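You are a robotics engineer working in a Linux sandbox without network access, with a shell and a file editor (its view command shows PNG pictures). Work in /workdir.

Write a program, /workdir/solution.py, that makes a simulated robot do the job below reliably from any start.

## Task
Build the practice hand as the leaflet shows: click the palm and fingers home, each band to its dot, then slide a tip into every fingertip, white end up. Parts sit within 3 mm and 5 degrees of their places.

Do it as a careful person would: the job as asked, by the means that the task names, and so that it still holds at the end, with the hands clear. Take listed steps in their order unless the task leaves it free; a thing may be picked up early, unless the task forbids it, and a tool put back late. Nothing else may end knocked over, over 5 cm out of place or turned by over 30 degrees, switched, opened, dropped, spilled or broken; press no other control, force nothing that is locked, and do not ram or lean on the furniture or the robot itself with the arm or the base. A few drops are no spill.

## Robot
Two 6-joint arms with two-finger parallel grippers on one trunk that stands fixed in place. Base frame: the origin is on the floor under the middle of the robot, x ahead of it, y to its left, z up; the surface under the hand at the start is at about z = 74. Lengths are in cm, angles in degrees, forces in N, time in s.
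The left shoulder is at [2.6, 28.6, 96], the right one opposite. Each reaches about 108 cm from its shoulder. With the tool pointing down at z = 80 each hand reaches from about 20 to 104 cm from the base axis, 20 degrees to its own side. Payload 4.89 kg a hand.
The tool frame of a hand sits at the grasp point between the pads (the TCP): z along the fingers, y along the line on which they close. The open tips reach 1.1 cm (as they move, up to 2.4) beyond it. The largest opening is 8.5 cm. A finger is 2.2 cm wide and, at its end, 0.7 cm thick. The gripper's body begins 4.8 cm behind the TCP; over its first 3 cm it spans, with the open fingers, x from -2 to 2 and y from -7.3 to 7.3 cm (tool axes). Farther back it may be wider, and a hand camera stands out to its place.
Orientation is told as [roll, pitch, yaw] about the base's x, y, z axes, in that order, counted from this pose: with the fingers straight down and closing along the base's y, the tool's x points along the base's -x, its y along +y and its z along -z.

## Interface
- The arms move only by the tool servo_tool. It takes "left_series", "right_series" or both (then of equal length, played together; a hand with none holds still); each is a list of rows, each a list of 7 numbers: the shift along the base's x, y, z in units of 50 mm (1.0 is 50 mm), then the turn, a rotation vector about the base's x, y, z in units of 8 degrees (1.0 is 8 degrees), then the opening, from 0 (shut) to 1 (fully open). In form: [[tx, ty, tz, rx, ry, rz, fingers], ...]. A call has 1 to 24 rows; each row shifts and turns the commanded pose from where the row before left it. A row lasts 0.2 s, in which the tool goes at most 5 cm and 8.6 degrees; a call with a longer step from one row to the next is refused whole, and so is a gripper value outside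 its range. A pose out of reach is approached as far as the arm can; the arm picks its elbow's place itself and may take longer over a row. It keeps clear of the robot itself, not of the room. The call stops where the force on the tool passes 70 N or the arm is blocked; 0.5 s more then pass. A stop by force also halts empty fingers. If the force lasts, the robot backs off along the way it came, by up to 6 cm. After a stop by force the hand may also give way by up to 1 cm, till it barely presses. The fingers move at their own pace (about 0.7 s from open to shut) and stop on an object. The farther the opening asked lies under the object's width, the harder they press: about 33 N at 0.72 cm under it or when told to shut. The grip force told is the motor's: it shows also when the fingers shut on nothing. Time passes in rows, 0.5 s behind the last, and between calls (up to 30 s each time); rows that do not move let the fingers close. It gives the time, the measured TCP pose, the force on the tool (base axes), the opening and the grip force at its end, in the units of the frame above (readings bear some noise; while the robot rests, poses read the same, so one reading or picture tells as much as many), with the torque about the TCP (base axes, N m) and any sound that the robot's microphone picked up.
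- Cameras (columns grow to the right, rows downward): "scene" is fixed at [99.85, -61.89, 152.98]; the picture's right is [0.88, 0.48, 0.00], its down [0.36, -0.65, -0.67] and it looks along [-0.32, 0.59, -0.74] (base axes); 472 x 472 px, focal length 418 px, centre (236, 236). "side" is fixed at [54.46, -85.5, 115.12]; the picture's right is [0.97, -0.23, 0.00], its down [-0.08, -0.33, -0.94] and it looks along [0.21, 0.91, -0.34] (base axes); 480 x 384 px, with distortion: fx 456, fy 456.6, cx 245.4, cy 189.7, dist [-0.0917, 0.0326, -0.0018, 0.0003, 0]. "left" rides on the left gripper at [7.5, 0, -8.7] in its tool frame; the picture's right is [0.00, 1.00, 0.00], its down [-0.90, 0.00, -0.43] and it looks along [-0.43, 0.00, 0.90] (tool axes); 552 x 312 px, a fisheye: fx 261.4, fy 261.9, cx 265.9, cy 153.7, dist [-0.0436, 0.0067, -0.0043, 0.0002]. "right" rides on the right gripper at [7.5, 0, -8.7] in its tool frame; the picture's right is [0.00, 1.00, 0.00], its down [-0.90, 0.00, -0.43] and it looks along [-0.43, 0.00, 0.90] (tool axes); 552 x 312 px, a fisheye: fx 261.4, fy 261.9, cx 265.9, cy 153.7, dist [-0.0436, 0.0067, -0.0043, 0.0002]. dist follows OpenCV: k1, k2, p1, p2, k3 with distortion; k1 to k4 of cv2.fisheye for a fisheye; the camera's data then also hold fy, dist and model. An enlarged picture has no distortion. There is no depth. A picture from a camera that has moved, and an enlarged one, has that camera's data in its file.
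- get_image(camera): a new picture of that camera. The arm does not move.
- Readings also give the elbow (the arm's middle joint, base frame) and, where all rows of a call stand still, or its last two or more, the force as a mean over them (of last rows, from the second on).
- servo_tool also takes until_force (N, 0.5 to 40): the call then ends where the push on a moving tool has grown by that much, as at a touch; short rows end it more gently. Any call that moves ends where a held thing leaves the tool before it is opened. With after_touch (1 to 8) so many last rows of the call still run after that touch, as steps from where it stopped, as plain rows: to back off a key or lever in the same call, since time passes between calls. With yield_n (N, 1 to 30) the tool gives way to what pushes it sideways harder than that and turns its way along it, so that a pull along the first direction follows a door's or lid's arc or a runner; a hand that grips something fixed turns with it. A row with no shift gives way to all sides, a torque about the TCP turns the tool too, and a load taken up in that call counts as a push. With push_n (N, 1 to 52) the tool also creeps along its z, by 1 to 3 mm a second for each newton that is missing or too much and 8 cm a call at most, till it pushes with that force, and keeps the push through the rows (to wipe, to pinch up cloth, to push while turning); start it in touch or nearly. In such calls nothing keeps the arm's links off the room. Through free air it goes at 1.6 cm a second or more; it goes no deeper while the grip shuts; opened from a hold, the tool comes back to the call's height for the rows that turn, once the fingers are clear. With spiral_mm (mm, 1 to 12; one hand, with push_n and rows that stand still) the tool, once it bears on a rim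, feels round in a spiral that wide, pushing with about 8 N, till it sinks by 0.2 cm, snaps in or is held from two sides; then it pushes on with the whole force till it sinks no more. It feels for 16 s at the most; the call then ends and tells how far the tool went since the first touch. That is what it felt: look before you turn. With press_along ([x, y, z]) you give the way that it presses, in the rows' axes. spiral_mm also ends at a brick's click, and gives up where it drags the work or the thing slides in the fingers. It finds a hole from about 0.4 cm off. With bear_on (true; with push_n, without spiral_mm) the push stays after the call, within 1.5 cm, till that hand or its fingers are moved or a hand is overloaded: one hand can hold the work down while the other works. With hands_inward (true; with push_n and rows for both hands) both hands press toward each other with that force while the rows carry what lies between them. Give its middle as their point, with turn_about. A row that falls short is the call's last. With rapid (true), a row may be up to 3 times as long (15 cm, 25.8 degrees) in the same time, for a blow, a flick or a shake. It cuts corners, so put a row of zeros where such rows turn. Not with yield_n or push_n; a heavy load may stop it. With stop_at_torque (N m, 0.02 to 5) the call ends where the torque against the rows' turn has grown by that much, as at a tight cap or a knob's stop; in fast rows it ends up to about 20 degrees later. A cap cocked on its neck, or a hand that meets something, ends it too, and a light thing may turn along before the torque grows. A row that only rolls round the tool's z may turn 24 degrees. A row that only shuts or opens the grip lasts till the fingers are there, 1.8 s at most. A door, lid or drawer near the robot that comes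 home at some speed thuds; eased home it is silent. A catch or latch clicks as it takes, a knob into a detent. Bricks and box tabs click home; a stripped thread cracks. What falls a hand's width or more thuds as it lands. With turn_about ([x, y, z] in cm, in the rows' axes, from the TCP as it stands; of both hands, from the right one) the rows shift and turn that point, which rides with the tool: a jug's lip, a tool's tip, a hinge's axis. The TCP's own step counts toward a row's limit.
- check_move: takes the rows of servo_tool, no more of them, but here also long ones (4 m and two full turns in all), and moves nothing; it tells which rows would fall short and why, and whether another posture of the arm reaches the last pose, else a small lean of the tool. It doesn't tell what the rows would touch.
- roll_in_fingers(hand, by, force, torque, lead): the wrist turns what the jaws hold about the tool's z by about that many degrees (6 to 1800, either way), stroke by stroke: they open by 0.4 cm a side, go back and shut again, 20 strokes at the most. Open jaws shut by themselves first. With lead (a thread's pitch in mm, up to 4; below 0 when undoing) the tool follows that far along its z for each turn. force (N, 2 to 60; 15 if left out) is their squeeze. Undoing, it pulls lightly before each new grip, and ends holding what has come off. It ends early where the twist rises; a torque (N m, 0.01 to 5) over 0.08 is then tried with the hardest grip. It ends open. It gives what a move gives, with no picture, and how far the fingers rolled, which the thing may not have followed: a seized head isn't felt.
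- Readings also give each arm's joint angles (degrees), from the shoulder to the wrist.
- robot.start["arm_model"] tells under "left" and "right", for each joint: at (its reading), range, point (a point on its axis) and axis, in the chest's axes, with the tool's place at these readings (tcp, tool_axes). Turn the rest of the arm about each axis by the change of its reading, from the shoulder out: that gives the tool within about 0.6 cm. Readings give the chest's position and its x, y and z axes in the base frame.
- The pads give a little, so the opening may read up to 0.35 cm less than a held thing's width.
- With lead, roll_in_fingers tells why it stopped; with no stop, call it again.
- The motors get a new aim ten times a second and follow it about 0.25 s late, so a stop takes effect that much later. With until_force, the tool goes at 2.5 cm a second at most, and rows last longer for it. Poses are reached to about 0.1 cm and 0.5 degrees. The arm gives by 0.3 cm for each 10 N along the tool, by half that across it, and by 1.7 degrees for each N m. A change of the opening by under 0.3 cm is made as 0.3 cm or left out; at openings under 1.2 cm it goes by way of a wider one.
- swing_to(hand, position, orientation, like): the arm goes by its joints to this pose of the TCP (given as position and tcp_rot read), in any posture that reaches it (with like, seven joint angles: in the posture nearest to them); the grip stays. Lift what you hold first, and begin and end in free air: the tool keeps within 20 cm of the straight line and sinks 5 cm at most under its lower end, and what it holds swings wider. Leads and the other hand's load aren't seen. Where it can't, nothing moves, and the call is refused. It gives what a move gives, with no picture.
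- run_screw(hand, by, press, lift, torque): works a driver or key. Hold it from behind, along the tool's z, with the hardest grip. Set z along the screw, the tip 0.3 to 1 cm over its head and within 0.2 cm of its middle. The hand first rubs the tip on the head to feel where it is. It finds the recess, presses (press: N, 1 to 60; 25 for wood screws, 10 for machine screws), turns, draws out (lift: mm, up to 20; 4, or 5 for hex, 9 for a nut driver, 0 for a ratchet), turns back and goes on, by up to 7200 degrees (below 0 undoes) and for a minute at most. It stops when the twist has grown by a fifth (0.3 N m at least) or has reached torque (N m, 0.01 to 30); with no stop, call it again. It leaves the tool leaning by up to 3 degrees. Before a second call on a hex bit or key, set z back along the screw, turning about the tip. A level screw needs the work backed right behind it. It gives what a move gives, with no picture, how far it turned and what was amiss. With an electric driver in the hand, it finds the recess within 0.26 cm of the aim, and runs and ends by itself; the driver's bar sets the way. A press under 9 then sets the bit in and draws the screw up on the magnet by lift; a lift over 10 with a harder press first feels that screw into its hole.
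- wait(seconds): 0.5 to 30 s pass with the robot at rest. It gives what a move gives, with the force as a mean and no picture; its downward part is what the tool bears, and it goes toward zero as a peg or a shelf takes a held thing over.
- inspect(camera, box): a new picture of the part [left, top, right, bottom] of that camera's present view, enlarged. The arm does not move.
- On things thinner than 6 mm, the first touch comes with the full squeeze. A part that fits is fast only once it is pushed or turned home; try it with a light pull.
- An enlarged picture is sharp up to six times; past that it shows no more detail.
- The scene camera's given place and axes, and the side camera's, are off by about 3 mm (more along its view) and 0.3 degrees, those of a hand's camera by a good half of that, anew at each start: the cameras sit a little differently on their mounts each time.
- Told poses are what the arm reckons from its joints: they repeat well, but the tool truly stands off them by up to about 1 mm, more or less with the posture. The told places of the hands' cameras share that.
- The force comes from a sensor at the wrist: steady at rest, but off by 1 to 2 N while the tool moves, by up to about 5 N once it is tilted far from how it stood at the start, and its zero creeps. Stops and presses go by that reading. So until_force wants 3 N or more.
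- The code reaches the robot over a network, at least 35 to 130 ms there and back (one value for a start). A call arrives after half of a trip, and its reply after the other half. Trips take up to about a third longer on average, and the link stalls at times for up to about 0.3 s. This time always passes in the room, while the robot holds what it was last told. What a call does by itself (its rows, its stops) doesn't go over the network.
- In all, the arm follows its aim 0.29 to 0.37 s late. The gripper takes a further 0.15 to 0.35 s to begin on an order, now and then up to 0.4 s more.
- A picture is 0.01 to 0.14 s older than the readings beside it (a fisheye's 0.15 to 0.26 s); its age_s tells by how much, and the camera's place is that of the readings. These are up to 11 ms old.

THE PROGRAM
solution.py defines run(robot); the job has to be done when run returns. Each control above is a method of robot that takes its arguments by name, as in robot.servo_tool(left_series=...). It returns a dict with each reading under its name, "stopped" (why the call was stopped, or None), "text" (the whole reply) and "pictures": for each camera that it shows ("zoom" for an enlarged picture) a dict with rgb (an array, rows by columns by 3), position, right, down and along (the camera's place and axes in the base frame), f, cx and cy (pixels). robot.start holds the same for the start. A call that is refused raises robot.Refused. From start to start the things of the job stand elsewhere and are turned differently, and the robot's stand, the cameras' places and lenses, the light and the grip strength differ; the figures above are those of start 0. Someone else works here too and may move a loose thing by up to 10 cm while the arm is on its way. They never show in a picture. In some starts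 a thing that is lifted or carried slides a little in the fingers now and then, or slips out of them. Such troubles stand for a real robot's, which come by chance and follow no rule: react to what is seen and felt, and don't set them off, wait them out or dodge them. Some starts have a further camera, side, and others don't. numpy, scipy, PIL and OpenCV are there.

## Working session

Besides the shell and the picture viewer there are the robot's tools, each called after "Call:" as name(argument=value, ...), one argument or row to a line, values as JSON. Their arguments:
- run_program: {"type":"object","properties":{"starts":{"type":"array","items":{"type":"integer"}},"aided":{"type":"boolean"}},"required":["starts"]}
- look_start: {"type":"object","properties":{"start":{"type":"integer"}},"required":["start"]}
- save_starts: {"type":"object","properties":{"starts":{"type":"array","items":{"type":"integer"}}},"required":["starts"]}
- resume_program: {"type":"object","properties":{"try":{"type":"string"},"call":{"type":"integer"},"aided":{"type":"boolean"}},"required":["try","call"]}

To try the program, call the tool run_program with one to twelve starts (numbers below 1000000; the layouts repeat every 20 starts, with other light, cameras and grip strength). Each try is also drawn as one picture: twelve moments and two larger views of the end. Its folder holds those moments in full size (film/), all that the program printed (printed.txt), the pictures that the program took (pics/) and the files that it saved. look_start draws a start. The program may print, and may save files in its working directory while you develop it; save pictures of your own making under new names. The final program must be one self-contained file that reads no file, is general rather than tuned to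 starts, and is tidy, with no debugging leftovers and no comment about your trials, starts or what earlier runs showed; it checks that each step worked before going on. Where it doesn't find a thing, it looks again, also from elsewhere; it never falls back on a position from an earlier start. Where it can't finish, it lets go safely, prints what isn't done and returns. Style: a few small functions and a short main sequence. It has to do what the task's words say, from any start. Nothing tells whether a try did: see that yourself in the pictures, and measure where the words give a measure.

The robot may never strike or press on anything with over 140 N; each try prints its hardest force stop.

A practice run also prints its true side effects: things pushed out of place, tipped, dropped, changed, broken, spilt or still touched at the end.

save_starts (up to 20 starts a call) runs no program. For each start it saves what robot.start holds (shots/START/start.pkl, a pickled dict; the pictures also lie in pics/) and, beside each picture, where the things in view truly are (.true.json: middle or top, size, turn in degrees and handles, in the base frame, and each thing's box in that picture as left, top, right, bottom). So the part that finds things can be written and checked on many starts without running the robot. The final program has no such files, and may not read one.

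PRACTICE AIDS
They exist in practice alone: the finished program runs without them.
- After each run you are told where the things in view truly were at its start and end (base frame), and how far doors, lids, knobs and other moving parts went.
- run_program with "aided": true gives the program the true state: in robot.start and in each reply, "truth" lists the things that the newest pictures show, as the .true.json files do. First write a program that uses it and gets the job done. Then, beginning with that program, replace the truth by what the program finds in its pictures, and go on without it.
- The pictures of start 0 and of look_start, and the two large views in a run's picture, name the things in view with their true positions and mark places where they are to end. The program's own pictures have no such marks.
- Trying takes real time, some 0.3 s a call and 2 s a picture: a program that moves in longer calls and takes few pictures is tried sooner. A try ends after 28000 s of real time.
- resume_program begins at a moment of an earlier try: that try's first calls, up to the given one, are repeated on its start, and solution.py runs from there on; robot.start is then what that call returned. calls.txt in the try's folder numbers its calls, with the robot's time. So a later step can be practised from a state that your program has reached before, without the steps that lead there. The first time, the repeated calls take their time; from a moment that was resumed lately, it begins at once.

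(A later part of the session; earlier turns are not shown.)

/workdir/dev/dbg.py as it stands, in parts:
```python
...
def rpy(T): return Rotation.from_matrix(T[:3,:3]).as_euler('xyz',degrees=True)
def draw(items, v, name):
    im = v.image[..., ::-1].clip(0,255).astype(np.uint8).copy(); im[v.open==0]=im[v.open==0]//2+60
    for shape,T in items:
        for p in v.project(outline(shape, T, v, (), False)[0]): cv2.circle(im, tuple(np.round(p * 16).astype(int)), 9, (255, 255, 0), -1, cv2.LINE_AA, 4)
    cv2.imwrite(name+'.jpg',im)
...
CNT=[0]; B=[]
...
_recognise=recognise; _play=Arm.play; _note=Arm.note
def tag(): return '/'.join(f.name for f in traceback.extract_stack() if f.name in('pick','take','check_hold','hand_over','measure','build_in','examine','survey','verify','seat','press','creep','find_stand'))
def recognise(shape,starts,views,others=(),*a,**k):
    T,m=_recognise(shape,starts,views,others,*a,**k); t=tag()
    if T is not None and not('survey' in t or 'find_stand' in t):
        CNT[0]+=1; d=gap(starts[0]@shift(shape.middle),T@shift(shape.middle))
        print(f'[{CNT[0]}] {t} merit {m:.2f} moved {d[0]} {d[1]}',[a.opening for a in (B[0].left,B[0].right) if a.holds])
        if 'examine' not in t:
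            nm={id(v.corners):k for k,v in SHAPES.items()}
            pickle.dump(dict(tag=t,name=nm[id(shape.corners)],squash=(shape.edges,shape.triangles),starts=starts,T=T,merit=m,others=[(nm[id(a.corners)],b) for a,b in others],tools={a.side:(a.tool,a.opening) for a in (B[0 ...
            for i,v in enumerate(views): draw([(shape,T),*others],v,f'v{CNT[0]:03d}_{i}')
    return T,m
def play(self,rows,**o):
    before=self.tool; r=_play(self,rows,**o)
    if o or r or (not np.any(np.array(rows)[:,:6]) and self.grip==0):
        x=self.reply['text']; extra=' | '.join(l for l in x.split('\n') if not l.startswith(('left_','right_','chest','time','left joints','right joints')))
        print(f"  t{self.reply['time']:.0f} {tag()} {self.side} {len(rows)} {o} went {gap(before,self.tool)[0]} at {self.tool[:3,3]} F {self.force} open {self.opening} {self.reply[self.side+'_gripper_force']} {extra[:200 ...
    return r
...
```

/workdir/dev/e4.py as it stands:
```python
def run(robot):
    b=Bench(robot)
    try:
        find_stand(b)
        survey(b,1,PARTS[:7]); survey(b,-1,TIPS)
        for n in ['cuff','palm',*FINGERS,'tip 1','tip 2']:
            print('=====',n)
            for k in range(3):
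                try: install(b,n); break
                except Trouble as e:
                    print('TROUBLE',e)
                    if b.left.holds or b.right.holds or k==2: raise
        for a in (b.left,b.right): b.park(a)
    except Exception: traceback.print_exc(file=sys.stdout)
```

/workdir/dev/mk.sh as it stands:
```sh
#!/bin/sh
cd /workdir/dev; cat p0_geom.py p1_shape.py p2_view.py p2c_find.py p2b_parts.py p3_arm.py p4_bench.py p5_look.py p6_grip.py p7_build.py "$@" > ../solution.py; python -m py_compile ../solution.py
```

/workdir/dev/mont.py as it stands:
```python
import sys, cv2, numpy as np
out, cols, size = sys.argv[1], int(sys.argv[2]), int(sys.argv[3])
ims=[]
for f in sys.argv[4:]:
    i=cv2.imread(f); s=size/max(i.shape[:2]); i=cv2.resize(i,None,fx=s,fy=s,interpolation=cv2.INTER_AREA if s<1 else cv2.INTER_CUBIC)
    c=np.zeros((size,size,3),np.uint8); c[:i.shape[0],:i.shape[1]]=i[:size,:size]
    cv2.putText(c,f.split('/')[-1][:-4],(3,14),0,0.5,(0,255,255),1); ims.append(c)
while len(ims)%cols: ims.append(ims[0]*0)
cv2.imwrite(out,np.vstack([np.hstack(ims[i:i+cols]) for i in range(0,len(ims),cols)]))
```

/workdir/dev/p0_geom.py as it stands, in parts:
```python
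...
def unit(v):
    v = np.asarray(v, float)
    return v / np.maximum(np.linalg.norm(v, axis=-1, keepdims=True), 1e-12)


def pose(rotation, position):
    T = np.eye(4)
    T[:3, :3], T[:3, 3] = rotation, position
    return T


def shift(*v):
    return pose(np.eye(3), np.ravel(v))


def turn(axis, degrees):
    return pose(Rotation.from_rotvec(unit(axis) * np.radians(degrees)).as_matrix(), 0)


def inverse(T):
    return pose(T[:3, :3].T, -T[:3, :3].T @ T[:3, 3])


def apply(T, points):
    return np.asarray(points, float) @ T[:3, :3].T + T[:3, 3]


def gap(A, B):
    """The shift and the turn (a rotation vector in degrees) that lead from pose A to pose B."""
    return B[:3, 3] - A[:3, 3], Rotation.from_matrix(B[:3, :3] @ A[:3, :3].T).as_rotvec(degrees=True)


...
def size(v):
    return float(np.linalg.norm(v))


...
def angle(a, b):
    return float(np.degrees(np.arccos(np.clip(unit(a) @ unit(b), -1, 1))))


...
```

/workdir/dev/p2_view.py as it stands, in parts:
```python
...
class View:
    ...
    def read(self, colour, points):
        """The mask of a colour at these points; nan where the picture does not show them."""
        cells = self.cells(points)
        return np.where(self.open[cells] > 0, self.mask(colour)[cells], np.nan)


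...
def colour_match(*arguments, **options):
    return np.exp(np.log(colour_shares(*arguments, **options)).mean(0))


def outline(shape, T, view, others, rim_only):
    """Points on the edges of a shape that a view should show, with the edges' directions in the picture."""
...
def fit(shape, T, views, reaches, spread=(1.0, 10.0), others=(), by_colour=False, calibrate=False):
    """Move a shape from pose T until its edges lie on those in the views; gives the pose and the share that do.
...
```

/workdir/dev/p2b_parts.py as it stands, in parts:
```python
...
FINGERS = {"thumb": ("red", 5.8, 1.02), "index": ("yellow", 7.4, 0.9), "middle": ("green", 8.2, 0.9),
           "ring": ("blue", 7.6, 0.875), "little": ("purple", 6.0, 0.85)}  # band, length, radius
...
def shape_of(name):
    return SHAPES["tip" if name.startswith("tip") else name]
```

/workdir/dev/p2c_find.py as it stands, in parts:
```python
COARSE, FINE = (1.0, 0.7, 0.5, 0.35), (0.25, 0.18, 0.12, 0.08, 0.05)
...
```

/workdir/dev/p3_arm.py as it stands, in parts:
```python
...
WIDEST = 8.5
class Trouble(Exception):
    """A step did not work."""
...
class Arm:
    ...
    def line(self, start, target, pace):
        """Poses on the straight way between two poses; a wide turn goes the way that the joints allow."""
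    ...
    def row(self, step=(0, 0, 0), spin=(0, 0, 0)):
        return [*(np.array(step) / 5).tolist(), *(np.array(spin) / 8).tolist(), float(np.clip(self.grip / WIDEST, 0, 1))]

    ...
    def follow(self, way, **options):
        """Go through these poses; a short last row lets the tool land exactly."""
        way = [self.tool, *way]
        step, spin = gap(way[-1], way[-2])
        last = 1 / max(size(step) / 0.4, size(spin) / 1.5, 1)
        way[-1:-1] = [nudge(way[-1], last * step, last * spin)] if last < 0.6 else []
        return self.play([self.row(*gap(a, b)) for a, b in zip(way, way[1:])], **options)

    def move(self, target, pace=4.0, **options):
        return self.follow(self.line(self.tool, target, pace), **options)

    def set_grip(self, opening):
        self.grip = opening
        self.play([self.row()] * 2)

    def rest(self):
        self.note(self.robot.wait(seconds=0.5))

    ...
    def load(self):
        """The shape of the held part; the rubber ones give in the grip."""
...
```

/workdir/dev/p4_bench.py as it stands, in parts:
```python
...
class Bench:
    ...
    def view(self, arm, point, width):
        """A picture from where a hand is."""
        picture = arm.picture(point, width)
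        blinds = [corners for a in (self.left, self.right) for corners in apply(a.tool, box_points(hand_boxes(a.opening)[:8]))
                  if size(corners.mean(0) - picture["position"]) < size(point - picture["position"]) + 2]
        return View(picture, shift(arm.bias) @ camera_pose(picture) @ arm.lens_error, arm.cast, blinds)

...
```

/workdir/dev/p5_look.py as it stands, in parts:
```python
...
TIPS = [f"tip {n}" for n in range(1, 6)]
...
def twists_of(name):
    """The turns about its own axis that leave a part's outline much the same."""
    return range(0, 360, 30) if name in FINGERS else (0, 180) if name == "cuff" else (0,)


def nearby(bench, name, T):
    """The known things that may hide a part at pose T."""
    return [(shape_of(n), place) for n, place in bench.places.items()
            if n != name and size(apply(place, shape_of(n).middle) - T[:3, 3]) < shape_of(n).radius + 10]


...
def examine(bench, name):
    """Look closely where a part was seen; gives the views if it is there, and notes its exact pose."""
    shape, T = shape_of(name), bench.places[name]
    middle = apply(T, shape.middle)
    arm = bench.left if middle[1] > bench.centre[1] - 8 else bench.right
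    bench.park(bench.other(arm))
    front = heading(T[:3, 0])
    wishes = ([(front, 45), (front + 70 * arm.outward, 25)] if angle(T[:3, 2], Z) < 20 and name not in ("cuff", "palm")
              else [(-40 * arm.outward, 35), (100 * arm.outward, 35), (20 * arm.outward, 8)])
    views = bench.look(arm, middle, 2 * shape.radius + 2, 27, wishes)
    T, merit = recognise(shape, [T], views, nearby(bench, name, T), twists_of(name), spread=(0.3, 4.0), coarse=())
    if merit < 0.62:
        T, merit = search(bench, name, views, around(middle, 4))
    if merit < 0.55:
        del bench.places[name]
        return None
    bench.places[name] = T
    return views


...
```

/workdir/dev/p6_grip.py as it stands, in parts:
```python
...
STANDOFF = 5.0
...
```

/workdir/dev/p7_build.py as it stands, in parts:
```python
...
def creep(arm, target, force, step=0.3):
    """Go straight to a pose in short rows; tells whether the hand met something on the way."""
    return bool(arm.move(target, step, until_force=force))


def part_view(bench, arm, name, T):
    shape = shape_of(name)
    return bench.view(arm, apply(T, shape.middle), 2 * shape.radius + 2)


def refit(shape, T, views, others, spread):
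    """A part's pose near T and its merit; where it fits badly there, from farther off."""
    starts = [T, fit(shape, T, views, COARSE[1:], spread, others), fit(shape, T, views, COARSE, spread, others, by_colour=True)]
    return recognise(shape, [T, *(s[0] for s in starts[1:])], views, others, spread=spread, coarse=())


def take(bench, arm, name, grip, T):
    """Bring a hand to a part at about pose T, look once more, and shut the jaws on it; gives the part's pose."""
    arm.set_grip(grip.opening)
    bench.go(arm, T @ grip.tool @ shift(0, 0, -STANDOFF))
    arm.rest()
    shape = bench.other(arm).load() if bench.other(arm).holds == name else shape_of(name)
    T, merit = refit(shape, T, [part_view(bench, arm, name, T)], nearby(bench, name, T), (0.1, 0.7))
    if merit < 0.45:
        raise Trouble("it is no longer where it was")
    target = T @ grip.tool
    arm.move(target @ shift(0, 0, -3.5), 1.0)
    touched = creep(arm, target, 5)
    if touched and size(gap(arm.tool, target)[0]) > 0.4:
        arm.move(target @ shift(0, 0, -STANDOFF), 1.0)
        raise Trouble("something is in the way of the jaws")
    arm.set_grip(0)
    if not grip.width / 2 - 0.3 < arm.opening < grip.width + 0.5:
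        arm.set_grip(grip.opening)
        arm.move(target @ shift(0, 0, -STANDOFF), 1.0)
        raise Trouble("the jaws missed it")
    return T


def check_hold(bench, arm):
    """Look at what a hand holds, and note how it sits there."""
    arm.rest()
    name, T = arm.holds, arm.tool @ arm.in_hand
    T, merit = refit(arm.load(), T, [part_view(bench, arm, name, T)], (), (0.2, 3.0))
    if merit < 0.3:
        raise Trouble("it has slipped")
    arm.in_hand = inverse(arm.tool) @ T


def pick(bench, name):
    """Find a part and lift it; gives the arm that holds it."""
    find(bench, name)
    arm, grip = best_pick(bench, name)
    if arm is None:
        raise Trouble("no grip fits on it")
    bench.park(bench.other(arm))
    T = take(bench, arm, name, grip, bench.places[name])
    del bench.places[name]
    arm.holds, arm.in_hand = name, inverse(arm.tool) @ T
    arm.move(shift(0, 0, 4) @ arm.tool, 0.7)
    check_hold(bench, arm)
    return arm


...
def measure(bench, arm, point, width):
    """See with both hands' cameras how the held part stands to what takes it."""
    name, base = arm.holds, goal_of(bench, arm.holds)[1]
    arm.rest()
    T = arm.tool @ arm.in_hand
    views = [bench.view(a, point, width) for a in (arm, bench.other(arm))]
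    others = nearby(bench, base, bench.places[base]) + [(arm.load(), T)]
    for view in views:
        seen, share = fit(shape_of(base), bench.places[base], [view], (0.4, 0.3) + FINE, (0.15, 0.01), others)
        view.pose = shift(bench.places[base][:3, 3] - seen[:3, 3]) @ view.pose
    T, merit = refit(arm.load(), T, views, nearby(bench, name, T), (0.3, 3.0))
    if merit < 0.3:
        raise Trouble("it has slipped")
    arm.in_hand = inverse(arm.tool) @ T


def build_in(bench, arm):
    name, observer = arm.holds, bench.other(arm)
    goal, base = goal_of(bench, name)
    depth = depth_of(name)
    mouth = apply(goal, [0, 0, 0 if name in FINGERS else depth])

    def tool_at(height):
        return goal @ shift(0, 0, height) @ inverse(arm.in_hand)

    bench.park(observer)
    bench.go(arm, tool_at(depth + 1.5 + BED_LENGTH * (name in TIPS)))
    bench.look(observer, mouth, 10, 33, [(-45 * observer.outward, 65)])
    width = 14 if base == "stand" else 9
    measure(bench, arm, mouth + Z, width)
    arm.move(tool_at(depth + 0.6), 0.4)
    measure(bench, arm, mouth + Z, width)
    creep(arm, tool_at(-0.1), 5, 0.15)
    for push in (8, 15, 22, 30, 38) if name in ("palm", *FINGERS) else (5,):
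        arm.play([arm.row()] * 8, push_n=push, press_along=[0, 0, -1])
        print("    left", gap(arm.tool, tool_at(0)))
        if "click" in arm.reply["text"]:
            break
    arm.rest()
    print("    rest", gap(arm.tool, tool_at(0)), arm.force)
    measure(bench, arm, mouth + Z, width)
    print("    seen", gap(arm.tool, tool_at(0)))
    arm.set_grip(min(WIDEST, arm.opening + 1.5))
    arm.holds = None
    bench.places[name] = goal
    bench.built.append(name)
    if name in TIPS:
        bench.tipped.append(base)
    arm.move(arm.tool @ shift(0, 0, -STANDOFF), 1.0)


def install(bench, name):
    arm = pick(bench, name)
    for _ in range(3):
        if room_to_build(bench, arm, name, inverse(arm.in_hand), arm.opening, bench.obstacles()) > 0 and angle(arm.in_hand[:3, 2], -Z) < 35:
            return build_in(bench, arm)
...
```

```bash
cd /workdir/runs; f() { grep -v "'push_n': \(22\|30\|38\)" $1/printed.txt | sed -e "s/, 'press_along': \[0, 0, -1\]//; s/array//g; s/'s line, as far along as the tool got//; s/build_in/B/; s/{'until_force': 5}/u5/" | awk '/^    left/{if(c++%5>1)next} {print}' | cut -c1-150; }; f 013_start0 | sed -n '12,75p'; echo; f 013_start13 | grep -n "heard\|merit\|====" | sed -n '6,60p' | cut -c1-170
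```

```text
    rest (([-0.  ,  0.05,  0.01]), ([-0.08,  0.18,  0.03])) [-1.5  0.6  5.7]
[6] B/measure merit 0.78 moved [0.03 0.02 0.02] [ 0.12 -0.19 -0.11] [4.51]
    seen (([-0.03,  0.03, -0.02]), ([-0.2 ,  0.38,  0.15]))
===== palm
[7] pick/examine merit 0.84 moved [ 0.01 -0.01  0.07] [-0.07  0.16 -0.18] []
[8] pick/take merit 0.84 moved [0.03 0.04 0.02] [-0.09 -0.06  0.  ] []
  t202 pick/take/creep left 12 u5 went [-0.24 -0.14 -3.46] at [86.9  27.01 76.82] F [0.1 0.1 0.1] open 6.47 0.1 
  t204 pick/take left 2 {} went [0.01 0.03 0.07] at [86.91 27.04 76.89] F [-0.7  0.8  2.6] open 4.45 27.3 
[9] pick/check_hold merit 0.87 moved [-0.   -0.06 -0.03] [-0.14 -0.43  0.12] [4.45]
[10] hand_over/check_hold merit 0.87 moved [-0.03  0.01 -0.04] [-0.02  0.05 -0.12] [4.45]
[11] hand_over/take merit 0.73 moved [-0.01  0.04  0.06] [ 0.31 -0.28 -0.09] [4.45]
  t231 hand_over/take/creep right 12 u5 went [-0.05  2.47 -2.57] at [64.13 -3.94 89.64] F [-1.2 -1.2  0.4] open 4.59 0.1 
  t233 hand_over/take right 2 {} went [0.06 0.02 0.06] at [64.19 -3.92 89.7 ] F [ 0.3 -0.4  1.9] open 3.11 32.9 
[12] hand_over/check_hold merit 0.69 moved [ 0.01  0.04 -0.05] [ 0.34 -0.06  0.13] [2.6]
[13] B/measure merit 0.74 moved [ 0.01 -0.09 -0.04] [ 0.07  0.06 -0.08] [3.11]
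[14] B/measure merit 0.74 moved [-0.04  0.01  0.04] [ 0.07 -0.01  0.04] [3.11]
  t261 B/creep right 21 u5 went [ 0.05  0.03 -2.86] at [78.38 -0.58 86.8 ] F [-0.4 -0.1  0.8] open 3.11 32.6 stopped in row 21 (right hand): FORCE
  t264 B right 8 {'push_n': 8} went [ 0.    0.01 -0.01] at [78.38 -0.57 86.79] F [-1.8 -0.8  7.5] open 3.11 33.1 
    left (([-0.02,  0.01, -0.16]), ([ 0.07, -0.01,  0.05]))
  t266 B right 8 {'push_n': 15} went [ 0.01  0.01 -0.01] at [78.39 -0.56 86.78] F [-2.8 -1.7 14.7] open 3.11 32.5 
    left (([ 0.  ,  0.  , -0.05]), ([0.17, 0.29, 0.05]))
    rest (([ 0.  ,  0.  , -0.05]), ([0.17, 0.29, 0.05])) [-7.8 -3.7 36.3]
[15] B/measure merit 0.70 moved [-0.03 -0.   -0.01] [0.18 0.32 0.07] [3.11]
    seen (([ 0.01,  0.02, -0.03]), ([-0.01, -0.03, -0.02]))
===== thumb
[16] pick/examine merit 0.83 moved [-0.01 -0.02  0.05] [ 0.25 -0.37  0.03] []
[17] pick/take merit 0.87 moved [ 0.01 -0.01 -0.09] [-0.14  0.18  0.05] []
  t323 pick/take/creep left 12 u5 went [-0.2  -0.11 -3.49] at [57.6  29.74 76.97] F [-0.6  0.4  0.1] open 3.44 0.0 
  t325 pick/take left 2 {} went [ 0.    0.   -0.01] at [57.6  29.74 76.96] F [-0.4  0.8  0.3] open 1.37 32.8 
[18] pick/check_hold merit 0.77 moved [ 0.07  0.02 -0.03] [-2.07  6.82 -0.3 ] [1.37]
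[19] hand_over/check_hold merit 0.89 moved [-0.01 -0.08  0.04] [-0.06 -1.85  2.04] [1.37]
[20] hand_over/take merit 0.82 moved [ 0.02  0.1  -0.01] [-0.27  0.13  0.18] [1.37]
  t352 hand_over/take/creep right 12 u5 went [ 0.03  2.47 -2.51] at [64.42 -2.68 87.85] F [-1.6 -1.4  0.5] open 3.36 0.0 
  t354 hand_over/take right 2 {} went [0.02 0.   0.01] at [64.44 -2.68 87.86] F [ 0.3 -0.8  0.9] open 1.51 32.8 
[21] hand_over/check_hold merit 0.74 moved [ 0.05 -0.08 -0.07] [-0.17 -1.34  0.75] [1.37]
[22] B/measure merit 0.88 moved [-0.14 -0.05  0.09] [ 0.51  0.13 -0.11] [1.99]
[23] B/measure merit 0.89 moved [ 0.03  0.01 -0.03] [ 0.26 -0.06  0.15] [1.99]
  t382 B/creep right 14 u5 went [ 0.03  0.02 -0.85] at [78.37  5.17 89.42] F [ 0.   0.5 -0.7] open 1.99 32.4 stopped in row 10 (right hand): FORCE
  t384 B right 8 {'push_n': 8} went [ 0.    0.01 -1.02] at [78.37  5.18 88.4 ] F [-0.9 -0.5  7.3] open 1.99 32.6 
    left (([-0.01,  0.01, -0.11]), ([-0.21,  0.19, -0.05]))
  t387 B right 8 {'push_n': 15} went [ 0.    0.02 -0.02] at [78.37  5.2  88.38] F [-2.5 -0.8 14.1] open 1.99 33.5 
    left (([ 0.01, -0.1 ,  0.94]), ([-0.21,  0.39, -0.45]))
    rest (([ 0.01, -0.1 ,  0.94]), ([-0.21,  0.39, -0.55])) [-3.9  0.6 33.1]
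[24] B/measure merit 0.46 moved [ 0.   -0.01  0.13] [-0.25  0.43 -1.15] [1.99]
    seen (([-0.02, -0.09,  0.81]), ([ 0.04, -0.04,  0.6 ]))
===== index
[25] pick/examine merit 0.82 moved [-0.02 -0.01  0.08] [-0.51 -0.35  0.11] []
[26] pick/take merit 0.89 moved [ 0.02 -0.05 -0.16] [ 0.3  -0.32 -0.19] []
  t433 pick/take/creep left 12 u5 went [-0.04  0.04 -3.63] at [67.8  17.65 82.61] F [-0.3  0.4 -0.4] open 3.19 0.0 
  t434 pick/take left 2 {} went [-0.01  0.    0.03] at [67.79 17.65 82.64] F [-0.6  0.1  0.9] open 1.15 33.0 
[27] pick/check_hold merit 0.88 moved [ 0.04 -0.04 -0.03] [ 0.2  -0.51  0.16] [1.15]
[28] B/measure merit 0.87 moved [-0.    0.11  0.2 ] [-0.65  0.53  0.4 ] [1.71]
[29] B/measure merit 0.84 moved [-0.01 -0.   -0.01] [-0.06 -0.14  1.39] [1.71]
  t454 B/creep left 14 u5 went [ 0.    0.02 -1.84] at [78.27  2.33 94.01] F [-0.8  0.6  4.2] open 1.71 32.8 
  t456 B left 8 {'push_n': 8} went [ 0.05  0.02 -0.01] at [78.32  2.35 94.  ] F [-1.3  0.7  9.3] open 1.71 32.8 
    left (([-0.03, -0.05, -0.14]), ([ 0.15, -0.05,  0.15]))
  t459 B left 8 {'push_n': 15} went [ 0.   -0.03 -0.02] at [78.32  2.32 93.98] F [-2.   0.8 14.8] open 1.71 32.7 
    left (([-0.02,  0.02,  0.71]), ([0.26, 0.25, 0.15]))
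    rest (([-0.02,  0.02,  0.72]), ([0.26, 0.25, 0.15])) [-5.2  2.4 33.2]
[30] B/measure merit 0.67 moved [-0.04 -0.02  0.1 ] [ 2.72  0.09 -2.57] [1.76]
    seen (([0.01, 0.19, 0.62]), ([-2.46,  0.15,  2.73]))
===== middle
[31] pick/examine merit 0.84 moved [0.01 0.01 0.01] [-0.06  0.   -0.01] []
[32] pick/take merit 0.72 moved [ 0.02 -0.06 -0.08] [ 0.26  0.12 -0.16] []

8:[5] B/measure merit 0.88 moved [0.01 0.01 0.01] [-0.04  0.02 -0.13] [5.88]
13:[6] B/measure merit 0.71 moved [0.   0.   0.01] [-0.06 -0.06  0.11] [5.88]
15:===== palm
16:[7] pick/examine merit 0.74 moved [ 0.04 -0.02 -0.06] [-0.02 -0.18 -0.06] []
17:[8] pick/take merit 0.76 moved [-0.03 -0.01 -0.02] [ 0.05  0.03 -0.05] []
20:[9] pick/check_hold merit 0.65 moved [ 0.02 -0.03 -0.  ] [-0.    0.1   0.02] [2.52]
21:[10] B/measure merit 0.80 moved [ 0.02 -0.05  0.04] [-0.15 -0.06 -0.01] [3.13]
22:[11] B/measure merit 0.79 moved [-0.03  0.02  0.  ] [ 0.02 -0.02 -0.01] [3.13]
29:[12] B/measure merit 0.75 moved [ 0.01 -0.02  0.  ] [0.06 0.05 0.04] [3.13]
31:===== thumb
32:[13] pick/examine merit 0.80 moved [-0.02 -0.02 -0.05] [-0.42  0.   -0.39] []
33:[14] pick/take merit 0.87 moved [-0.02  0.08  0.05] [ 0.61 -0.19  0.47] []
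36:[15] pick/check_hold merit 0.75 moved [-0.01 -0.06 -0.09] [-0.28 -2.53 -0.03] [1.36]
37:[16] hand_over/check_hold merit 0.69 moved [-0.06 -0.07 -0.1 ] [-0.09 -0.53  0.5 ] [1.36]
38:[17] hand_over/take merit 0.64 moved [ 0.03  0.11 -0.11] [ 0.12 -0.26  0.23] [1.36]
41:[18] hand_over/check_hold merit 0.78 moved [-0.08  0.02 -0.07] [ 0.18  1.26 -1.47] [1.33]
42:[19] B/measure merit 0.85 moved [-0.17  0.01  0.24] [0.88 0.12 1.19] [1.96]
43:[20] B/measure merit 0.89 moved [ 0.01  0.02 -0.  ] [ 0.23  0.13 -0.17] [1.96]
50:[21] B/measure merit 0.85 moved [-0.06 -0.15 -0.02] [0.42 1.11 0.24] [2.01]
52:===== index
53:[22] pick/examine merit 0.81 moved [-0.04 -0.07  0.01] [-0.36 -0.24 -0.22] []
54:[23] pick/take merit 0.89 moved [ 0.03 -0.03 -0.18] [ 0.23 -0.33 -0.09] []
57:[24] pick/check_hold merit 0.80 moved [-0.07 -0.06 -0.07] [ 0.4  -0.02  0.37] [1.16]
58:[25] B/measure merit 0.85 moved [-0.04  0.14  0.21] [-0.79  0.26 -0.07] [1.72]
59:[26] B/measure merit 0.86 moved [-0.02 -0.04  0.02] [-0.08 -0.08 -0.79] [1.72]
66:[27] B/measure merit 0.86 moved [-0.01  0.03 -0.  ] [-0.17  0.42  0.58] [1.72]
68:===== middle
69:[28] pick/examine merit 0.84 moved [-0.04 -0.01 -0.05] [-0.05  0.08  0.51] []
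70:[29] pick/take merit 0.49 moved [-0.04 -0.05 -0.13] [0.24 0.11 0.07] []
73:[30] pick/check_hold merit 0.78 moved [ 0.02 -0.07 -0.1 ] [ 0.42 -0.31  0.2 ] [1.68]
74:[31] B/measure merit 0.88 moved [-0.03  0.11  0.25] [-1.54  0.51 -0.41] [1.72]
75:[32] B/measure merit 0.87 moved [-0.02 -0.02 -0.01] [ 0.15 -0.19  0.37] [1.72]
79:  t481 B left 8 {'push_n': 15} went [ 0.01  0.06 -0.08] at [73.28 -0.33 94.59] F [-2.2  0.2 14.9] open 1.72 42.5 heard: snap
82:[33] B/measure merit 0.92 moved [ 0.    0.   -0.01] [ 0.19  0.26 -0.27] [1.72]
84:===== ring
85:[34] pick/examine merit 0.73 moved [-0.06 -0.01  0.01] [ -0.41  -0.11 179.83] []
86:[35] pick/take merit 0.55 moved [ 0.01 -0.01 -0.05] [0.03 0.31 0.08] []
89:[36] pick/check_hold merit 0.68 moved [ 0.02  0.16 -0.29] [-1.    0.34  2.35] [1.12]
90:[37] B/measure merit 0.70 moved [-0.09  0.06  0.31] [-1.15 -0.22  1.57] [1.68]
91:[38] B/measure merit 0.67 moved [ 0.05  0.   -0.01] [0.34 0.14 1.39] [1.68]
98:[39] B/measure merit 0.70 moved [-0.1  -0.02  0.  ] [0.44 0.86 2.9 ] [1.68]
100:===== little
101:[40] pick/examine merit 0.82 moved [-0.01 -0.03 -0.05] [0.02 0.1  0.18] []
102:[41] pick/take merit 0.95 moved [-0.03 -0.02 -0.18] [0.34 0.07 0.02] []
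105:[42] pick/check_hold merit 0.83 moved [-0.05 -0.13 -0.16] [ 0.55 -0.07  0.3 ] [1.09]
106:[43] B/measure merit 0.13 moved [ 0.    0.07 -0.24] [-1.    0.34 -0.53] [1.63]
```

```bash
cd /workdir/runs; for r in 013_start0 013_start13; do grep -A1 "push_n\|====" $r/printed.txt | awk '/=====/{printf "\n%s: ",$2} /push_n/{match($0,/push_n.: [0-9]+/); printf "%s%s ", substr($0,RSTART+9,RLENGTH-9), ($0~/heard/)?"*SNAP*":""} /^    left/{gsub(/[\[\]\(\),]|array/," "); printf "(%s) ",$4}'; done; python ../dev/mont.py /workdir/v/a.jpg 4 400 013_start13/v035_0.jpg 013_start13/v037_1.jpg 013_start13/v029_0.jpg 013_start13/v024_0.jpg 013_start13/v026_0.jpg 013_start13/v026_1.jpg 013_start13/v032_0.jpg 013_start13/v032_1.jpg
```

```text
cuff: 5 (0.01) 
palm: 8 (-0.16) 15 (-0.15) 22 (-0.14) 30*SNAP* (-0.06) 38 (-0.05) 
thumb: 8 (-0.11) 15 (-0.09) 22*SNAP* (0.02) 30 (0.04) 38 (0.94) 
index: 8 (-0.14) 15 (-0.12) 22*SNAP* (-0.03) 30 (-0.03) 38 (0.71) 
middle: 8 (-0.11) 15*SNAP* (0.) 22 (0.) 30 (0.01) 38 (0.63) 
ring: 
cuff: 5 (-0.) 
palm: 8 (-0.16) 15 (-0.15) 22 (-0.14) 30*SNAP* (-0.04) 38 (-0.04) 
thumb: 8 (-0.13) 15 (-0.11) 22*SNAP* (-0.03) 30 (-0.02) 38 (0.03) 
index: 8 (-0.13) 15 (-0.11) 22*SNAP* (-0.02) 30 (-0.02) 38 (-0.01) 
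middle: 8 (-0.12) 15*SNAP* (-0.04) 22 (-0.03) 30 (-0.03) 38 (-0.02) 
ring: 8 (-1.34) 15 (-1.32) 22 (-1.33) 30 (-1.31) 38 (-1.29) 
little: 
```

View /workdir/v/a.jpg

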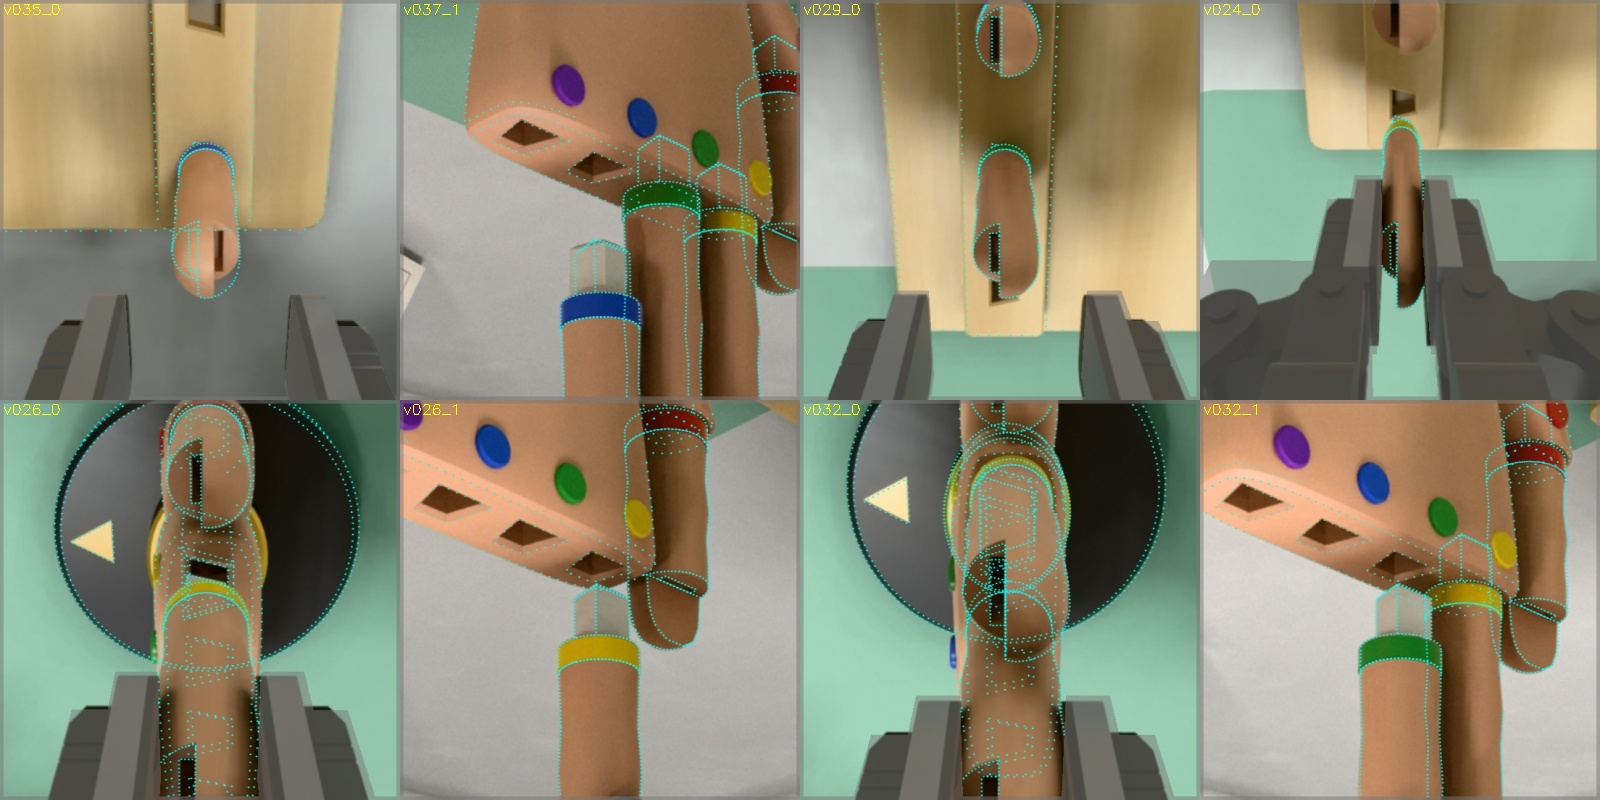

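```bash
cd /workdir/dev
python - <<'EOF'
s=open('p5_look.py').read()
s=s.replace('''    wishes = ([(front, 45), (front + 70 * arm.outward, 25)] if angle(T[:3, 2], Z) < 20 and name not in ("cuff", "palm")
              else [(-40 * arm.outward, 35), (100 * arm.outward, 35), (20 * arm.outward, 8)])''','''    racked = angle(T[:3, 2], Z) < 20 and name not in ("cuff", "palm")
    wishes = ([(front, 45), (front + 70 * arm.outward, 25)] if racked
              else [(-40 * arm.outward, 35), (100 * arm.outward, 35), (20 * arm.outward, 8)])''')
s=s.replace("nearby(bench, name, T), twists_of(name), spread=(0.3, 4.0), coarse=())","nearby(bench, name, T), (0,) if racked else twists_of(name), (0.3, 4.0), ())")
open('p5_look.py','w').write(s)
s=open('p7_build.py').read()
a=s.index("    arm.move(tool_at(depth + 0.6), 0.4)"); b=s.index("    arm.set_grip(min(WIDEST, arm.opening + 1.5))")
s=s[:a]+'''    ahead = shift(-0.15 * (name in TIPS) * goal[:3, 0])
    creep(arm, ahead @ tool_at(depth + 0.6), 4)
    measure(bench, arm, mouth + Z, width)
    if name in TIPS:
        arm.follow(arm.line(arm.tool, tool_at(depth + 0.25), 0.1) + arm.line(tool_at(depth + 0.25), tool_at(-0.5), 0.1), until_force=3)
        print("    left", gap(arm.tool, tool_at(0)))
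    else:
        creep(arm, tool_at(-0.1), 5, 0.15)
    for push in {"palm": (10, 29), "cuff": (4,)}.get(name, (10, 24) if name in FINGERS else (3, 6, 10)):
        arm.play([arm.row()] * 8, push_n=push, press_along=[0, 0, -1])
        print("    left", gap(arm.tool, tool_at(0)))
    if name in TIPS:
        measure(bench, arm, mouth + Z, width)
        print("    seen", gap(arm.tool, tool_at(0)), list(arm.reply))
'''+s[b:]
s=s.replace('width = 14 if base == "stand" else 9','width = 14 if base == "stand" else 9 if base == "palm" else 7')
s=s.replace("    arm.move(arm.tool @ shift(0, 0, -STANDOFF), 1.0)\n\n\ndef install","    arm.move(arm.tool @ shift(0, 0, -STANDOFF), 1.0)\n    if name in TIPS:\n        arm.rest()\n        recognise(shape_of(name), [goal], [bench.view(a, mouth + Z, width) for a in (arm, observer)], nearby(bench, name, goal), coarse=())\n\n\ndef install")
open('p7_build.py','w').write(s)
EOF
sed -i "s/'tip 1','tip 2'\]/*TIPS]/" e4.py; ./mk.sh dbg.py e4.py
```

```text
(no output)
```

Call:
run_program(
  starts=[13],
  aided=true,
)

```text
start 13: the program ran to its end; ended at 556 s after 307 calls; force stops 0; side effects: hand little is still touched; picture: runs/014_start13/film.png
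truly, at the start (base frame, cm): hand stand middle [73.3, -1.0, 77.1], turned -90.0 degrees; gold wrist cuff middle [72.3, 44.0, 75.1], turned 2.0 degrees; long french tip middle [74.9, -21.0, 77.0], turned -102.0 degrees; long french tip middle [73.9, -25.9, 77.0], turned -102.0 degrees; long french tip middle [73.1, -30.8, 77.0], turned -102.0 degrees; long french tip middle [72.1, -35.7, 77.0], turned -102.0 degrees; long french tip middle [70.9, -40.6, 77.0], turned -102.0 degrees; practice palm middle [77.6, 25.4, 79.7], turned -26.0 degrees; practice thumb middle [60.1, 26.1, 75.8], turned -82.0 degrees; index finger middle [63.8, 18.2, 79.4], turned -90.0 degrees; middle finger middle [63.8, 23.2, 79.8], turned -90.0 degrees; ring finger middle [63.8, 38.2, 79.5], turned -90.0 degrees; little finger middle [63.8, 28.2, 78.7], turned -90.0 degrees; left practice hand parts board middle [69.3, 28.2, 75.3], turned -90.0 degrees; right practice hand parts board middle [73.0, -30.8, 75.1], turned -102.0 degrees
truly, at the end (base frame, cm): hand stand middle [73.3, -1.0, 77.1], turned -90.0 degrees; gold wrist cuff middle [73.3, -1.0, 76.7], turned -91.0 degrees; long french tip middle [74.9, -21.0, 77.0], turned -102.0 degrees; long french tip middle [73.9, -25.9, 77.0], turned -102.0 degrees; long french tip middle [73.1, -30.8, 77.0], turned -102.0 degrees; long french tip middle [72.1, -35.7, 77.0], turned -102.0 degrees; long french tip middle [70.9, -40.6, 77.0], turned -102.0 degrees; practice palm middle [73.3, 0.3, 82.7], turned -90.0 degrees; practice thumb middle [73.3, 4.8, 85.2], turned -90.0 degrees; index finger middle [73.3, 2.3, 90.6], turned -90.0 degrees; middle finger middle [73.3, 0.1, 91.0], turned -90.0 degrees; ring finger middle [73.3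, -2.1, 90.7], turned -91.0 degrees; little finger middle [73.4, -4.2, 93.2], turned -90.0 degrees; right practice hand parts board middle [73.0, -30.8, 75.1], turned -102.0 degrees; practice hand leaflet middle [110.5, -3.3, 87.3], turned -109.0 degrees; left practice hand parts board middle [69.3, 28.2, 75.3], turned -90.0 degrees
.03, -0.12,  0.04]))
===== ring
[29] pick/examine merit 0.85 moved [-0.    0.02 -0.02] [0.   0.14 0.34] []
[30] pick/take merit 0.87 moved [-0.04  0.03 -0.08] [-0.16  0.14 -0.07] []
  t476 pick/take/creep left 12 {'until_force': 5} went [-0.01 -0.01 -3.45] at [63.71 37.96 82.99] F [-0.4 -0.3 -0.5] open 3.25 0.0 
  t478 pick/take left 2 {} went [0.02 0.   0.04] at [63.73 37.96 83.03] F [ 0.2 -0.1  0.7] open 1.12 42.8 
[31] pick/check_hold merit 0.73 moved [-0.1   0.16 -0.3 ] [-1.06  0.31  0.27] [1.12]
[32] build_in/measure merit 0.88 moved [ 0.02 -0.28  0.38] [ 1.03 -0.27  0.08] [1.68]
  t494 build_in/creep left 5 {'until_force': 4} went [ 0.02  0.4  -1.25] at [73.31 -2.25 96.22] F [-0.1 -0.5 -0.3] open 1.68 42.6 
[33] build_in/measure merit 0.88 moved [ 0.02  0.03 -0.01] [0.13 0.13 1.11] [1.68]
  t498 build_in/creep left 15 {'until_force': 5} went [ 0.05 -0.07 -0.84] at [73.36 -2.34 95.39] F [-0.7 -1.2 -1. ] open 1.68 43.2 stopped in row 10 (left hand): FORCE's line, as far along as the tool got
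  t500 build_in left 8 {'push_n': 10, 'press_along': [0, 0, -1]} went [-0.03 -0.03 -1.04] at [73.33 -2.37 94.35] F [-1.7  0.3  9.7] open 1.68 42.5 
    left (array([-0.05,  0.03, -0.12]), array([-0.04, -0.04, -0.49]))
  t503 build_in left 8 {'push_n': 24, 'press_along': [0, 0, -1]} went [-0.04  0.   -0.08] at [73.29 -2.37 94.27] F [-3.4  1.1 23.8] open 1.68 43.1 heard: snap
    left (array([-0.01,  0.03, -0.04]), array([-0.03,  0.06, -0.49]))
===== little
[34] pick/examine merit 0.82 moved [-0.03  0.01 -0.03] [-0.05  0.14  0.06] []
[35] pick/take merit 0.94 moved [-0.   -0.07 -0.14] [ 0.39 -0.01  0.16] []
  t540 pick/take/creep left 12 {'until_force': 5} went [ 0.    0.02 -3.45] at [63.8  27.83 81.33] F [-0.7 -0.7 -0.2] open 3.16 0.1 
  t542 pick/take left 2 {} went [0.   0.   0.05] at [63.8  27.83 81.38] F [-0.6 -0.9  1. ] open 1.09 42.8 
[36] pick/check_hold merit 0.81 moved [-0.02 -0.14 -0.18] [ 0.61 -0.76  0.51] [1.09]
[37] build_in/measure merit 0.16 moved [ 0.    0.02 -0.13] [0.6  0.31 0.21] [1.63]
TROUBLE it has slipped
Traceback (most recent call last):
  File "solution.py", line 1227, in run
    try: install(b,n); break
         ~~~~~~~^^^^^
  File "solution.py", line 1180, in install
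    return build_in(bench, arm)
  File "solution.py", line 1149, in build_in
    measure(bench, arm, mouth + Z, width)
    ~~~~~~~^^^^^^^^^^^^^^^^^^^^^^^^^^^^^^
  File "solution.py", line 1132, in measure
    raise Trouble("it has slipped")
<run_path>.Trouble: it has slipped
```

```bash
cd /workdir/runs; python ../dev/mont.py /workdir/v/a.jpg 4 400 014_start13/v037_0.jpg 014_start13/v037_1.jpg 014_start13/v031_0.jpg 014_start13/v036_0.jpg
```

```text
(no output)
```

View /workdir/v/a.jpg

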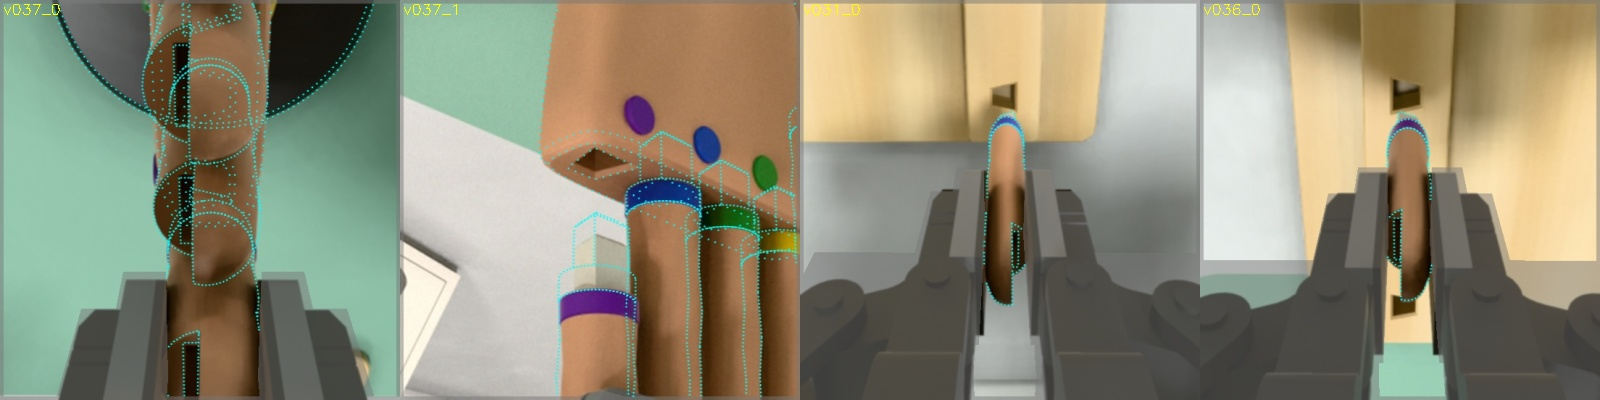

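```bash
cd /workdir/dev; python - <<'EOF'
s=open('p7_build.py').read()
a=s.index("def refit"); b=s.index("def take(bench")
s=s[:a]+'''def sideways(shape, T, view, others):
    """How far across a view's line of sight a thing at about pose T really stands, and the merit of that."""
    start = fit(shape, T, [view], (0.4, 0.3), (0.1, 0.01), others)[0]
    seen, merit = recognise(shape, [T, start], [view], others, spread=(0.1, 0.01), coarse=())
    step, line = gap(T, seen)[0], unit(apply(T, shape.middle) - view.pose[:3, 3])
    return step - (step @ line) * line, merit


def settle(arm, views, others=()):
    """Note how the held part sits in the jaws; where it does not fit as noted, try how it may have slid."""
    shape, T = arm.load(), arm.tool @ arm.in_hand
    T, merit = recognise(shape, [T], views, others, spread=(0.2, 2.0), coarse=())
    if merit < 0.7:
        slides, tries = np.mgrid[-1.5:1.6:0.25, 0:1, -1.5:2.1:0.25].reshape(3, -1).T @ arm.tool[:3, :3].T, []
        for swing in range(-40, 41, 4):
            swung = arm.tool @ shift(Z) @ turn(Y, swing) @ shift(-Z) @ arm.in_hand
            scores = colour_match(shape, swung, views, others, slides) - 0.03 * np.linalg.norm(slides, axis=1) - 0.001 * abs(swing)
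            tries.append((scores.max(), shift(slides[scores.argmax()]) @ swung))
        starts = [fit(shape, start, views, COARSE[2:], (0.2, 2.0), others)[0] for _, start in sorted(tries, key=lambda t: -t[0])[:5]]
        T, merit = recognise(shape, [T, *starts], views, others, spread=(0.2, 2.0), coarse=())
    if merit < 0.4:
        raise Trouble("it has slipped")
    arm.in_hand = inverse(arm.tool) @ T


'''+s[b:]
s=s.replace('''    T, merit = refit(shape, T, [part_view(bench, arm, name, T)], nearby(bench, name, T), (0.1, 0.7))
    if merit < 0.45:
        raise Trouble("it is no longer where it was")
''','''    step, merit = sideways(shape, T, part_view(bench, arm, name, T), nearby(bench, name, T))
    if merit < 0.4:
        raise Trouble("it is no longer where it was")
    T = shift(step) @ T
''')
a=s.index("    name, T = arm.holds, arm.tool @ arm.in_hand\n    T, merit = refit"); b=s.index("def pick(")
s=s[:a]+'''    T = arm.tool @ arm.in_hand
    view = part_view(bench, arm, arm.holds, T)
    step, merit = sideways(arm.load(), T, view, ())
    if merit < 0.5 or size(step) > 0.2:
        settle(arm, [view])


'''+s[b:]
a=s.index("        seen, share = fit(shape_of(base)"); b=s.index("def build_in")
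s=s[:a]+'''        step, merit = sideways(shape_of(base), bench.places[base], view, others)
        view.pose = shift(-step) @ view.pose
    settle(arm, views, nearby(bench, name, T))


'''+s[b:]
open('p7_build.py','w').write(s)
s=open('dbg.py').read()
s=s.replace("'creep','find_stand'","'creep','find_stand','sideways','settle'")
s=s.replace("for i,v in enumerate(views): draw([(shape,T),*others],v,f'v{CNT[0]:03d}_{i}')","for i,v in enumerate(views): draw([(shape,T)],v,f'v{CNT[0]:03d}_{i}',others)").replace("def draw(items, v, name):","def draw(items, v, name, others=()):").replace("outline(shape, T, v, (), False)","outline(shape, T, v, others, False)")
open('dbg.py','w').write(s)
EOF
./mk.sh dbg.py e4.py
```

```text
(no output)
```

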